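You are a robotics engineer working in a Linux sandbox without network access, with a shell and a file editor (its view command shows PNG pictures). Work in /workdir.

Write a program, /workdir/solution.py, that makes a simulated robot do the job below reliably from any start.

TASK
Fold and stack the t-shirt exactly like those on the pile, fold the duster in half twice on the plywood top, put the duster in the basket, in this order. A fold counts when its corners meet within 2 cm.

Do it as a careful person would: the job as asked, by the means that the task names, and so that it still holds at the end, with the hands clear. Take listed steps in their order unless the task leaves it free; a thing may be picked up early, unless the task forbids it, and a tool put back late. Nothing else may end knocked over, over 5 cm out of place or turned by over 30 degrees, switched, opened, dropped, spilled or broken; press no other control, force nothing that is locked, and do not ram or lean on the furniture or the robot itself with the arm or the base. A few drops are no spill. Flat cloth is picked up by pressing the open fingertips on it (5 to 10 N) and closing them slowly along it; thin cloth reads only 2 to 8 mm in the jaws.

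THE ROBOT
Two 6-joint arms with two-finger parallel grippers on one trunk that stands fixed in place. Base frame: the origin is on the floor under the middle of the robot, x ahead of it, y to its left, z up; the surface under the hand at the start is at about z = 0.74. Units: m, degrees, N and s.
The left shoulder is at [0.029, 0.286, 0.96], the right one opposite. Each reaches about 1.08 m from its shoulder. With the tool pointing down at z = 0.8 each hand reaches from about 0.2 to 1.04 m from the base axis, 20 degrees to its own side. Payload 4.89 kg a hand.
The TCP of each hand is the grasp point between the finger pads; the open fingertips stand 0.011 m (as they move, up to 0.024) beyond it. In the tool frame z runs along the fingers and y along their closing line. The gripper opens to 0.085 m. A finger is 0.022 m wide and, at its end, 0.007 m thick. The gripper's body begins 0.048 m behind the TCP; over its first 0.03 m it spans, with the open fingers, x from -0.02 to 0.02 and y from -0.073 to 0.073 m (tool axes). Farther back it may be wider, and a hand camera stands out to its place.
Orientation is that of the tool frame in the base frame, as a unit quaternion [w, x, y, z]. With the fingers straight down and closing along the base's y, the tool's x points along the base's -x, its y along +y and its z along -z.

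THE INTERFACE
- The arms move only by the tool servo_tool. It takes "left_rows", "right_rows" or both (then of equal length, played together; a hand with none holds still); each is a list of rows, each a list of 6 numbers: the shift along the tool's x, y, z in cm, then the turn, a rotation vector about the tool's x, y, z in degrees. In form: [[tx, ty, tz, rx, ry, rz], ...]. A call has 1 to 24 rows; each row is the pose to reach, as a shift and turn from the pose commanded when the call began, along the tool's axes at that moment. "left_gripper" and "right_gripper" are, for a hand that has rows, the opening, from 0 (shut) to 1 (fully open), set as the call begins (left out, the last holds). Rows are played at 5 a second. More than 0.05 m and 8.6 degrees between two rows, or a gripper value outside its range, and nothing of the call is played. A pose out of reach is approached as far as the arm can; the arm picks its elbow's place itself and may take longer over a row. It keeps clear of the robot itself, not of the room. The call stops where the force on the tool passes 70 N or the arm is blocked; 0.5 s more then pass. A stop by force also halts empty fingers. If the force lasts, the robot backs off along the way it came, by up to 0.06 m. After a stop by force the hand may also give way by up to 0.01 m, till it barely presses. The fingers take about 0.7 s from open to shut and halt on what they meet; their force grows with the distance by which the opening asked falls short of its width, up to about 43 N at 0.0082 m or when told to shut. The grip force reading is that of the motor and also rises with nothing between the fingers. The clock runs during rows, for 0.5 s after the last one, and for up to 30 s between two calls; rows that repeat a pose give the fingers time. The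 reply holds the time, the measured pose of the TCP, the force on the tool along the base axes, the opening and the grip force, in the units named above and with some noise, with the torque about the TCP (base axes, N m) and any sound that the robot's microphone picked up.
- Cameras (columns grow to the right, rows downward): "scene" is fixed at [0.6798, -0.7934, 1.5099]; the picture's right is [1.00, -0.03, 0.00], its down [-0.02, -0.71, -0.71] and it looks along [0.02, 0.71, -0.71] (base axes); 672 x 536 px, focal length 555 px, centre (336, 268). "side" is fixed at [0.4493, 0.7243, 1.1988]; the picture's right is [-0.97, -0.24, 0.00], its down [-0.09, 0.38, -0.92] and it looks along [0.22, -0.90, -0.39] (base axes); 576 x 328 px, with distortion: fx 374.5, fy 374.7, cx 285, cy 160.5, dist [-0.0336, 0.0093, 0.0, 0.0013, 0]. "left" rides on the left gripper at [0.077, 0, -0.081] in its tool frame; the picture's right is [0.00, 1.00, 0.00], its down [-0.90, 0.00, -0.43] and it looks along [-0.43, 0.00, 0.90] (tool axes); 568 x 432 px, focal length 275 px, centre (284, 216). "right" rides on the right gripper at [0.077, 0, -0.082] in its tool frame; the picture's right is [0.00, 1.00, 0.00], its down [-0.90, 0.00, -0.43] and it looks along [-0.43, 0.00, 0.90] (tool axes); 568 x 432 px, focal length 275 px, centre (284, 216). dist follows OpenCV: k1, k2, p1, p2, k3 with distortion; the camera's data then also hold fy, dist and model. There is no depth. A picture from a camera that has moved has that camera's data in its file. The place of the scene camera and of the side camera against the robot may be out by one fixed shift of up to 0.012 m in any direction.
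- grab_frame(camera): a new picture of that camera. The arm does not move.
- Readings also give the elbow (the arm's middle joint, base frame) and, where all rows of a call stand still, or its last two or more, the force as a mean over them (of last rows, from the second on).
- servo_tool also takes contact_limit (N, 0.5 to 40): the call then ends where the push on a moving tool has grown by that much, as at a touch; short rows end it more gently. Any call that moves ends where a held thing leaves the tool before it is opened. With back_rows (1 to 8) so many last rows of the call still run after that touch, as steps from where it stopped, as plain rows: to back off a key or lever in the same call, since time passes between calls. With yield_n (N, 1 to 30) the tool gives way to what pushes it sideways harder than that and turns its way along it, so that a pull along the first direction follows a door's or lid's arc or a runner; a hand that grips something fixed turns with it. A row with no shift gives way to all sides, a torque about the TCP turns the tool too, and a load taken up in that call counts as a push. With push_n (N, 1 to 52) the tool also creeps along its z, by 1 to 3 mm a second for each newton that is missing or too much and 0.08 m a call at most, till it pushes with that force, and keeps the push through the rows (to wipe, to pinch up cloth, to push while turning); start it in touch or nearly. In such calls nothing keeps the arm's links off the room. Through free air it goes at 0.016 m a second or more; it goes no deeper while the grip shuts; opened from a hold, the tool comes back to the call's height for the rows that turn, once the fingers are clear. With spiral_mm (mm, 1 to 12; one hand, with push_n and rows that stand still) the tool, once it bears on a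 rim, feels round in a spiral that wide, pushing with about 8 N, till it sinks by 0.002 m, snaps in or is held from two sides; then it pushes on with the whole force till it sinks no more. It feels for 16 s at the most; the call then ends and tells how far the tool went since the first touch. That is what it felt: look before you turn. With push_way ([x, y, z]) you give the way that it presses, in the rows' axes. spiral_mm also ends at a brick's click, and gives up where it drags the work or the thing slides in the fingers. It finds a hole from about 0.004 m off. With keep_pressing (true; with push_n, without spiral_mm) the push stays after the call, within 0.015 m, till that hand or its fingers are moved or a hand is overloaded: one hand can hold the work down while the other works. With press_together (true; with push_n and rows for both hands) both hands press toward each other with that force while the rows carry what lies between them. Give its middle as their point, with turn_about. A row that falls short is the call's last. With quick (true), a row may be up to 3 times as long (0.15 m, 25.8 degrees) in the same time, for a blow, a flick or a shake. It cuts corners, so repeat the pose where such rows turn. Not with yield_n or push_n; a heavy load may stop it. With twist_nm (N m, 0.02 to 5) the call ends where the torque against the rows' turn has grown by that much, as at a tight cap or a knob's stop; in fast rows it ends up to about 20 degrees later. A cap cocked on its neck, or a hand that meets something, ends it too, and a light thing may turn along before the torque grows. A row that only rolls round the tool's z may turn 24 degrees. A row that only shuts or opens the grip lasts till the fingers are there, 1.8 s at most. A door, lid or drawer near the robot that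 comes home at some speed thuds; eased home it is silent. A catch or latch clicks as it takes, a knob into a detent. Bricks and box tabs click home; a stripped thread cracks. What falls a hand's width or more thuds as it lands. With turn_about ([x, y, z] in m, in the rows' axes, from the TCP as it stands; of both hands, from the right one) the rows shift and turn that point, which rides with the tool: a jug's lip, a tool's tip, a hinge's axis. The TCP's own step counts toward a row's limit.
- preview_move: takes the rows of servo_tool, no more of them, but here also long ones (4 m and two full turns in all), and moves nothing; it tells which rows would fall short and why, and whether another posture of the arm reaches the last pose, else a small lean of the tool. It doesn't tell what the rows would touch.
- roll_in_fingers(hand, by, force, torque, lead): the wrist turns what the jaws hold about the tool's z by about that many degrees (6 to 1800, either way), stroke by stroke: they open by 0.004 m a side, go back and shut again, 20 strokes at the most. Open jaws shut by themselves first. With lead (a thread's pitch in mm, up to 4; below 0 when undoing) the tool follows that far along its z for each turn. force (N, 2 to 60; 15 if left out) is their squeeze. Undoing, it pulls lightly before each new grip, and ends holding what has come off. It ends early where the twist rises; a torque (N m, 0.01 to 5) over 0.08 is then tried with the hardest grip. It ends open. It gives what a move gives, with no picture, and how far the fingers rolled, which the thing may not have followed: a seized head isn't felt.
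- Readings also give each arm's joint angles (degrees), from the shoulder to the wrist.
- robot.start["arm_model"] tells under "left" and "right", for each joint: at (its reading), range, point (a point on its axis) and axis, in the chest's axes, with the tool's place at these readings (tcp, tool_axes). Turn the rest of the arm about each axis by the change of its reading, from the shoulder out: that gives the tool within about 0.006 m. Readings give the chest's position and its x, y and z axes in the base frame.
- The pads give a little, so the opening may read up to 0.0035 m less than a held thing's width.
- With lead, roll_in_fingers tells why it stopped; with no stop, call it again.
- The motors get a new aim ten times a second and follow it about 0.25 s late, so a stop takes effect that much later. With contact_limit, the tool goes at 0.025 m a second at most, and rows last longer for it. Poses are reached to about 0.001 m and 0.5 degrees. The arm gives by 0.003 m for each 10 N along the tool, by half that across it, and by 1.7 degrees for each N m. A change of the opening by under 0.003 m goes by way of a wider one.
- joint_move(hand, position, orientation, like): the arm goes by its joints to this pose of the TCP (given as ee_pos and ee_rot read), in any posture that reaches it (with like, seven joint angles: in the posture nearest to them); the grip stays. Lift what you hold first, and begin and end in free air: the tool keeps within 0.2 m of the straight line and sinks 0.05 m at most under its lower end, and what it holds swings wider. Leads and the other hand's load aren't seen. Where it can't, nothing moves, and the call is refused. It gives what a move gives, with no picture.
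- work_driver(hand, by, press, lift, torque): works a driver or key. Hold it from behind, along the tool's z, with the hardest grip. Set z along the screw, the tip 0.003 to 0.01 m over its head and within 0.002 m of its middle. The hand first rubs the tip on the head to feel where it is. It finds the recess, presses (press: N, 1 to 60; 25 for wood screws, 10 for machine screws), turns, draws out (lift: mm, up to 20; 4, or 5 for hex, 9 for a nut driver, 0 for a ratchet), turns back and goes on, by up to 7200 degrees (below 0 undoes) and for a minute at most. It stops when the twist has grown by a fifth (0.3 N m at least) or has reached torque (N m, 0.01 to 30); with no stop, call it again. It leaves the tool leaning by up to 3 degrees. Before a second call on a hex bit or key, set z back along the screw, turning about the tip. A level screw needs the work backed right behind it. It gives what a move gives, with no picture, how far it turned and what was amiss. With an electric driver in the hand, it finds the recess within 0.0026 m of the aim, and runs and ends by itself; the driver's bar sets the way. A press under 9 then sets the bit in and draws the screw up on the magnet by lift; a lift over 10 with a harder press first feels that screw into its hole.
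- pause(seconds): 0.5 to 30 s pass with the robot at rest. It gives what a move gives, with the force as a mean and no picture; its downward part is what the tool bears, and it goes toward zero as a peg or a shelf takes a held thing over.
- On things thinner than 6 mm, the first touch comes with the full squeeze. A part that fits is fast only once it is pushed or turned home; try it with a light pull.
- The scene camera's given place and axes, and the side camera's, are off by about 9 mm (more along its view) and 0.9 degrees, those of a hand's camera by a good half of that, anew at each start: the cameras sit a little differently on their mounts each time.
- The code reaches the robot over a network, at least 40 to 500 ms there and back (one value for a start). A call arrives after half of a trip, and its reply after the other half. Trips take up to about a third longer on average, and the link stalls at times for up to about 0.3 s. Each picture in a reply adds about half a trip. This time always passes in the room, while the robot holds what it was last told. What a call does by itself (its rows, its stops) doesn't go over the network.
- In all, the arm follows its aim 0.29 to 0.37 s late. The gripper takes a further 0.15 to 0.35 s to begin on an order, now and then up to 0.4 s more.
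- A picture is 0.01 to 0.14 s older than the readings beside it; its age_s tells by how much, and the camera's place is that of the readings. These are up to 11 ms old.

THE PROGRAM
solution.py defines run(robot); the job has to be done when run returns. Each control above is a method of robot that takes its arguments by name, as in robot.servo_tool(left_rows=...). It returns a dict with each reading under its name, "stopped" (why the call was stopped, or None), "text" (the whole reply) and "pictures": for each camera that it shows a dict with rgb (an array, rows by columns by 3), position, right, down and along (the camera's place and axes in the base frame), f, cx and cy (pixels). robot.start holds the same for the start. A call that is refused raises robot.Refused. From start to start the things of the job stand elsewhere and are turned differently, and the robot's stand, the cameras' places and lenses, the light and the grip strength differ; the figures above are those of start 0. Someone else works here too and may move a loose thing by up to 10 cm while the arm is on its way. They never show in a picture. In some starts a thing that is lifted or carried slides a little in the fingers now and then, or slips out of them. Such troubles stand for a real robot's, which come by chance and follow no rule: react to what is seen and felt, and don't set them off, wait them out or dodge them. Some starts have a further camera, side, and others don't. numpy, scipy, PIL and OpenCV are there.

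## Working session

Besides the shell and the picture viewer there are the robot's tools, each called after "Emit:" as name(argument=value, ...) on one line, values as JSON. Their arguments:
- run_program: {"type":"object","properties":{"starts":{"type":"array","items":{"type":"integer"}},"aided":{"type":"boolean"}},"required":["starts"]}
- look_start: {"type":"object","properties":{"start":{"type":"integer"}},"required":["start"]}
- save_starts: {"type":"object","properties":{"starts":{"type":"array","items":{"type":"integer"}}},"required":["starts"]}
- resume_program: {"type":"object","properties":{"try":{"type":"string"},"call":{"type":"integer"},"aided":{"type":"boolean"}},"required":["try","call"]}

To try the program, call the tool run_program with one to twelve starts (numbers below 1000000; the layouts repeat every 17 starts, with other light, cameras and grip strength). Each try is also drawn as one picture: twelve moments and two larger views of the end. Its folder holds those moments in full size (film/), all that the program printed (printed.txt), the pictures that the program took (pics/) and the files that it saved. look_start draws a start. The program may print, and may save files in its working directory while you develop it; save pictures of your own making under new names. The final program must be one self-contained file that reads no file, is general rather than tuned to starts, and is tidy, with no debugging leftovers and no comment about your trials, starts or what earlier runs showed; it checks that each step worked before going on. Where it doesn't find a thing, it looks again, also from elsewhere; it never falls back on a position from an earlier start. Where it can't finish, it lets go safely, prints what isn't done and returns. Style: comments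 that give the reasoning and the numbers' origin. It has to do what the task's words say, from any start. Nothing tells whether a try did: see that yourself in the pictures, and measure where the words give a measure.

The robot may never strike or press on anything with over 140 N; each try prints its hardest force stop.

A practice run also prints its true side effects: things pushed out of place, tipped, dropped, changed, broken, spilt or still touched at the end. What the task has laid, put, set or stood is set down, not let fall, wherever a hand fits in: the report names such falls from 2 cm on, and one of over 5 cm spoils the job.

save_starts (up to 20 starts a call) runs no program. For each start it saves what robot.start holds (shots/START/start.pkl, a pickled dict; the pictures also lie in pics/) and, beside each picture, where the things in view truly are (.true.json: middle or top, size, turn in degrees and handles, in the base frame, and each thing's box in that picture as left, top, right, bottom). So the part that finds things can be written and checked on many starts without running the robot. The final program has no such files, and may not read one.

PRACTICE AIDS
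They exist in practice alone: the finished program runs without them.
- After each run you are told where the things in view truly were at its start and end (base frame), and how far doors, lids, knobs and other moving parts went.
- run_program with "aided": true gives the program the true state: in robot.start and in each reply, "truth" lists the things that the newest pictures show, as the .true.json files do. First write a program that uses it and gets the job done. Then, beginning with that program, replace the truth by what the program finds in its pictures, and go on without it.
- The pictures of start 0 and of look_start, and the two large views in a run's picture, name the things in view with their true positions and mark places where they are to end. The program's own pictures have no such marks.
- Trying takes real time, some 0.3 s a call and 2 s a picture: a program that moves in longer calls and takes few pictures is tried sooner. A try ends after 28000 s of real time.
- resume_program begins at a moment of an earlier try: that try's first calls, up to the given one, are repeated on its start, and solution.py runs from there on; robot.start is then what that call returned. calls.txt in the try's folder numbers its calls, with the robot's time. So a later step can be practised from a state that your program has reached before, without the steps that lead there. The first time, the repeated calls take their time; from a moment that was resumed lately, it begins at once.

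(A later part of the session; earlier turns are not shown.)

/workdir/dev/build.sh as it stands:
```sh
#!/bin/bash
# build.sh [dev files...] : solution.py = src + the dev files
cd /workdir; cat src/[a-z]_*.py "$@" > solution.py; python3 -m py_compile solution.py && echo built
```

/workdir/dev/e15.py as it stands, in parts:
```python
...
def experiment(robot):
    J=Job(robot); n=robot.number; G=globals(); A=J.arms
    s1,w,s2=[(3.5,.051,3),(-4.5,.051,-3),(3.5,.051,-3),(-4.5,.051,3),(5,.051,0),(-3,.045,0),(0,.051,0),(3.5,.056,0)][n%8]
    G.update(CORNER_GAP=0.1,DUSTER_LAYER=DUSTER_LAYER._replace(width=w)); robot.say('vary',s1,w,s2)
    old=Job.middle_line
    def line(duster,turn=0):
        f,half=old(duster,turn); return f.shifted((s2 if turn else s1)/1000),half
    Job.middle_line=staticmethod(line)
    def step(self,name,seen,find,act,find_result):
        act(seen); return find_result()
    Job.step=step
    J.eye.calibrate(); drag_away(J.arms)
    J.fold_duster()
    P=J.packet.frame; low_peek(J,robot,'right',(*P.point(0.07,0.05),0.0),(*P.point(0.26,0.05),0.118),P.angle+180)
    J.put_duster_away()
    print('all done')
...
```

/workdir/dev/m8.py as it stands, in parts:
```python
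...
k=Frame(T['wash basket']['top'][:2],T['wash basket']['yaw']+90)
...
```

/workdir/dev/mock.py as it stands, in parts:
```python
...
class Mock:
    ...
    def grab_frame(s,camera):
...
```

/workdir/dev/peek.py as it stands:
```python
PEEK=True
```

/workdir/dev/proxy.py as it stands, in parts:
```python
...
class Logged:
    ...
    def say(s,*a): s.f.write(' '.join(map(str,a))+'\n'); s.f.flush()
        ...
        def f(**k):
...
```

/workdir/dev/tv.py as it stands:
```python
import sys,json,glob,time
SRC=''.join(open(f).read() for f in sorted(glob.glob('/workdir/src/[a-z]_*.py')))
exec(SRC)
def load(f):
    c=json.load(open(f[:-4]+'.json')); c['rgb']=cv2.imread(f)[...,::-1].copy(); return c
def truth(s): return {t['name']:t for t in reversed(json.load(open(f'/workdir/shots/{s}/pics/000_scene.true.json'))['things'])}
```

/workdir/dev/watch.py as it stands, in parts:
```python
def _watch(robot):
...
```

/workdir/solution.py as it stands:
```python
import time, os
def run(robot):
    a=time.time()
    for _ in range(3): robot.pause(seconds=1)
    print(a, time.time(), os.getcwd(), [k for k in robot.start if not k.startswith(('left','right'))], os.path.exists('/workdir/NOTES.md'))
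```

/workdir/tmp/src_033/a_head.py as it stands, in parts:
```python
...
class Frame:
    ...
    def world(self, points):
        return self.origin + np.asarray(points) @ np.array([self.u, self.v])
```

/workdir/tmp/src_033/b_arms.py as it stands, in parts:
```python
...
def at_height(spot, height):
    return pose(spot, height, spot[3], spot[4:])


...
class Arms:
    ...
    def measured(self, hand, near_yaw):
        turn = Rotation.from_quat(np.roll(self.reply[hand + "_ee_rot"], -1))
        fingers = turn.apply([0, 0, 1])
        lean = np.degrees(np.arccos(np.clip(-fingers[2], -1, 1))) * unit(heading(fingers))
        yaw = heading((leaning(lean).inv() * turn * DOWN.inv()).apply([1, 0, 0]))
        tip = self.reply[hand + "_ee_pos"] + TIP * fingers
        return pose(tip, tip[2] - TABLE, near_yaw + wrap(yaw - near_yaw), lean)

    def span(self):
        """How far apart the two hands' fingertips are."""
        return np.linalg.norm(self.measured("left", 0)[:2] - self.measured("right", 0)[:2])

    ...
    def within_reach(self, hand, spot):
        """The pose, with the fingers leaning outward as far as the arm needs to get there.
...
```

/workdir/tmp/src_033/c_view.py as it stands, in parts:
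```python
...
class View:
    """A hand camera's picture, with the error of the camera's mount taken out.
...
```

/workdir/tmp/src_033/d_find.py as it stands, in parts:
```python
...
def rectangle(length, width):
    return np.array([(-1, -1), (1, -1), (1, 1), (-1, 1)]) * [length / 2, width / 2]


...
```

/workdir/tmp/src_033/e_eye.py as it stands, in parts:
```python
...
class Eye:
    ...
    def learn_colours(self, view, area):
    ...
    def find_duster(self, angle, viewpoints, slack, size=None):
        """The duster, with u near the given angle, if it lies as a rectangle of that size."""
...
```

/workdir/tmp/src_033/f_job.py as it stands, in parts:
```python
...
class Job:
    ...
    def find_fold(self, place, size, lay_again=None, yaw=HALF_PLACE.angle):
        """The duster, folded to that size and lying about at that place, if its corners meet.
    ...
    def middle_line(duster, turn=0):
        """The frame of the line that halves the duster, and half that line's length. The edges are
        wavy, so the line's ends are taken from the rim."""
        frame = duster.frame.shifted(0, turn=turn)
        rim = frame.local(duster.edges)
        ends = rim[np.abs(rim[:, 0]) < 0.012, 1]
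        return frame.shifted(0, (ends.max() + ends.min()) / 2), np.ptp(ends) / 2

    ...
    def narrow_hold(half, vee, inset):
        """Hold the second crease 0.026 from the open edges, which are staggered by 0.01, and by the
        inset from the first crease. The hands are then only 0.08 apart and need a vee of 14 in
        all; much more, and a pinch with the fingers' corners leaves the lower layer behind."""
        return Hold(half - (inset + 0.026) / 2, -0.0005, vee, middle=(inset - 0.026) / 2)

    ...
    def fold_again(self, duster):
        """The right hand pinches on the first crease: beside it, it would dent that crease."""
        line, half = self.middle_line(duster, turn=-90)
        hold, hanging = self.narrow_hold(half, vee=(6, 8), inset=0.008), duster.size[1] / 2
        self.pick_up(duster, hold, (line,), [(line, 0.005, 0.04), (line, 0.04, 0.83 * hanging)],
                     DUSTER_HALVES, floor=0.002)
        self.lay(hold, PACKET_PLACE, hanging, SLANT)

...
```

```bash
cd /workdir; cat > dev/e16.py <<'E'

# resume 033_start681 at call 98: the second fold of the wide-humped strip
import json
def load(f):
    c=json.load(open(f[:-4]+'.json')); c['rgb']=cv2.imread(f)[...,::-1].copy(); return c
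def rebuild(robot):
    J=Job(robot); E=J.eye; d='/workdir/runs/033_start681/pics/'
    E.learn_colours(View(load(d+'015_right.png')),((0.27, 1.0), (-1.05, -0.2))); E.mount=np.load('/workdir/tmp/mount_033_start681.npy')
    E.views=lambda v:[View(load(d+f),E.mount) for f in v]
    flat=E.find_duster(0,['105_right.png'],0.016); L,W=flat.size
    half=E.find_duster(60,['124_right.png'],0.05,(L/2,W)); half.confirmed=True; del E.views
    line,h=J.middle_line(half,turn=-90); hold=J.narrow_hold(h,vee=(6,8),inset=0.008)
    J.arms.at={k:J.arms.within_reach(k,at_height(s,0.09)) for k,s in hold.at(line).items()}
    robot.say('at-measured',[np.round(J.arms.at[k]-J.arms.measured(k,J.arms.at[k][3]),4).tolist() for k in HANDS])
    return J,half,(W/2,L/2)
def snaps(robot,cams=('left','right','side')):
    def snap():
        for c in cams: robot.grab_frame(camera=c)
    for cls,name in((Arms,'pinch'),(Job,'carry')):
        def wrapped(self,*a,_old=getattr(cls,name),**k): r=_old(self,*a,**k); snap(); return r
        setattr(cls,name,wrapped)
def run(robot):
    robot=Logged(robot); _watch(robot)
    try: experiment(robot,*rebuild(robot))
    except Exception:
        import traceback; robot.say('      !!',traceback.format_exc()[-900:]); print('crashed, see log')
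E
cat > dev/x.py <<'E'
def experiment(robot,J,half,size):
    snaps(robot)
    J.fold_again(half); print(J.find_fold(PACKET_PLACE,size))
E
dev/build.sh dev/proxy.py dev/watch.py dev/e16.py dev/x.py
cat > dev/m9.py <<'E'
import os,sys; sys.path.insert(0,'/workdir/dev'); from mock import *
exec(open('/workdir/solution.py').read()); os.makedirs('/workdir/tmp/mock_start1',exist_ok=True); os.chdir('/workdir/tmp/mock_start1')
m=Mock(1,lambda m:[(PACKET_PLACE.world(rectangle(0.142,0.124)),0.006,(60,100,190))]); m.held=lambda h:0.006
old=rebuild
def rebuild(robot):
    J,h,s=old(robot); want=J.arms.at; J.arms.at={k:J.arms.measured(k,0) for k in HANDS}; J.arms.go({k:at_height(v,0.3) for k,v in want.items()},want); return J,h,s
run(m); print(open('log.txt').read()[-int(sys.argv[1]) if sys.argv[1:] else -1500:])
E
python3 dev/m9.py 4500 | cut -c1-200
```

```text
built
<__main__.Sighting object at 0x7f1badfa5590>
   find_duster: [0.806, 0.099] -5.7 size [0.248, 0.283] worst [0.003, 0.008, 0.009] gap 0.008
   find_duster: [0.587, -0.321] 59.3 size [0.124, 0.283] worst [0.003, 0.006, 0.009] gap 0.005
at-measured [[0.0853, -0.4899, -0.1864, -120.7168, -3.0648, -5.1582], [-0.1192, 0.0176, -0.1896, 59.1686, 4.0863, 6.9922]]
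#1 [0s t=5.3] rebuild/go | l [0.609, -0.284, 0.854] F[0, 0, 0] o0.085 | r [0.561, -0.364, 0.854] F[0, 0, 0] o0.085
#2 [0s t=7.6] fold_again/pick_up/go | l [0.609, -0.284, 0.854] F[0, 0, 0] o0.085 | r [0.561, -0.364, 0.854] F[0, 0, 0] o0.085
#3 [0s t=9.3] new/pinch/go | l [0.609, -0.284, 0.777] F[0, 0, 0] o0.05099999999999999 | r [0.561, -0.364, 0.777] F[0, 0, 0] o0.05099999999999999
#4 [0s t=10.8] wrapped/new/pinch push | l [0.609, -0.284, 0.77] F[0, 0, 7] o0.05099999999999999 | r [0.561, -0.364, 0.77] F[0, 0, 7] o0.05099999999999999
#5 [0s t=11.9] new/pinch/slide_fingers push | l [0.609, -0.284, 0.77] F[0, 0, 7] o0.025499999999999995 | r [0.561, -0.364, 0.77] F[0, 0, 7] o0.025499999999999995
#6 [0s t=13.0] new/pinch/slide_fingers shut | l [0.609, -0.284, 0.77] F[0, 0, 7] o0.006 | r [0.561, -0.364, 0.77] F[0, 0, 7] o0.006
   pinch: [0.006, 0.006]
#7 picture left
#8 picture right
#9 picture side
#10 [0s t=14.7] wrapped/carry/go | l [0.613, -0.287, 0.806] F[0, 0, 0] o0.006 | r [0.565, -0.366, 0.806] F[0, 0, 0] o0.006
#11 picture left
#12 picture right
#13 picture side
#14 [1s t=16.2] wrapped/carry/go | l [0.641, -0.302, 0.883] F[0, 0, 0] o0.006 | r [0.596, -0.384, 0.883] F[0, 0, 0] o0.006
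#15 picture left
#16 picture right
#17 picture side
#18 [1s t=19.1] wrapped/carry/go | l [0.776, -0.317, 0.918] F[0, 0, 0] o0.006 | r [0.735, -0.403, 0.922] F[0, 0, 0] o0.006
#19 picture left
#20 picture right
#21 picture side
#22 [1s t=23.2] wrapped/carry/go | l [0.544, -0.229, 0.777] F[0, 0, 0] o0.006 | r [0.498, -0.309, 0.777] F[0, 0, 0] o0.006
      !! arms: 0.028 w2-w2 [44.0, 51.0, 0.0, 85.0, 161.0, 90.0, -76.0] [0.0, 27.0, 0.0, 146.0, 198.0, 95.0, -61.0]
#23 picture left
#24 picture right
#25 picture side
#26 [1s t=24.5] lay/let_go/go | l [0.544, -0.229, 0.777] F[0, 0, 0] o0.028 | r [0.498, -0.309, 0.777] F[0, 0, 0] o0.028
      !! arms: 0.028 w2-w2 [44.0, 51.0, 0.0, 85.0, 161.0, 90.0, -76.0] [0.0, 27.0, 0.0, 146.0, 198.0, 95.0, -61.0]
#27 [1s t=26.2] lay/let_go/go | l [0.526, -0.211, 0.897] F[0, 0, 0] o0.028 | r [0.473, -0.303, 0.897] F[0, 0, 0] o0.028
#28 [1s t=30.9] <genexpr>/picture_from/go | l [0.42, 0.33, 1.096] F[0, 0, 0] o0.085 | r [0.627, -0.248, 0.949] F[0, 0, 0] o0.085
#29 picture right
   find_duster: [0.593, -0.294] -30.4 size [0.142, 0.124] worst [0.002, 0.003, 0.003] gap 0.006
   PRINT <__main__.Sighting object at 0x7f1badfa5590>
```

Emit:
resume_program(try="033_start681", call=98)

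```text
start 681: the program ran to its end; ended at 290 s after 29 calls; force stops 0; side effects: none; picture: runs/036_start681/film.png
truly, at the start (base frame, m): orange t-shirt middle [0.595, -0.475, 0.742]; duster middle [0.802, 0.1, 0.745]; plywood top top [0.63, -0.675, 0.74], turned -90.0 degrees; wash basket top [0.803, 0.099, 0.744], turned -94.0 degrees; folded orange t-shirt middle [0.434, 0.091, 0.769], turned -89.0 degrees; folded orange t-shirt middle [0.451, 0.096, 0.749], turned -91.0 degrees; basket middle [0.803, 0.099, 0.767], turned -94.0 degrees
truly, at the end (base frame, m): orange t-shirt middle [0.428, 0.104, 0.791]; duster middle [0.583, -0.295, 0.744]; plywood top top [0.63, -0.675, 0.74], turned -90.0 degrees; wash basket top [0.803, 0.099, 0.744], turned -94.0 degrees; folded orange t-shirt middle [0.433, 0.091, 0.769], turned -89.0 degrees; folded orange t-shirt middle [0.451, 0.096, 0.749], turned -91.0 degrees; basket middle [0.803, 0.099, 0.767], turned -94.0 degrees
truly, parts that move: light switch rocker turns from -7 (shut) to 7 (open) degrees: 7 at the start, 7 to 7 on the way, 7 at the end
<<run_path>.Sighting object at 0x7f44146b2210>
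```

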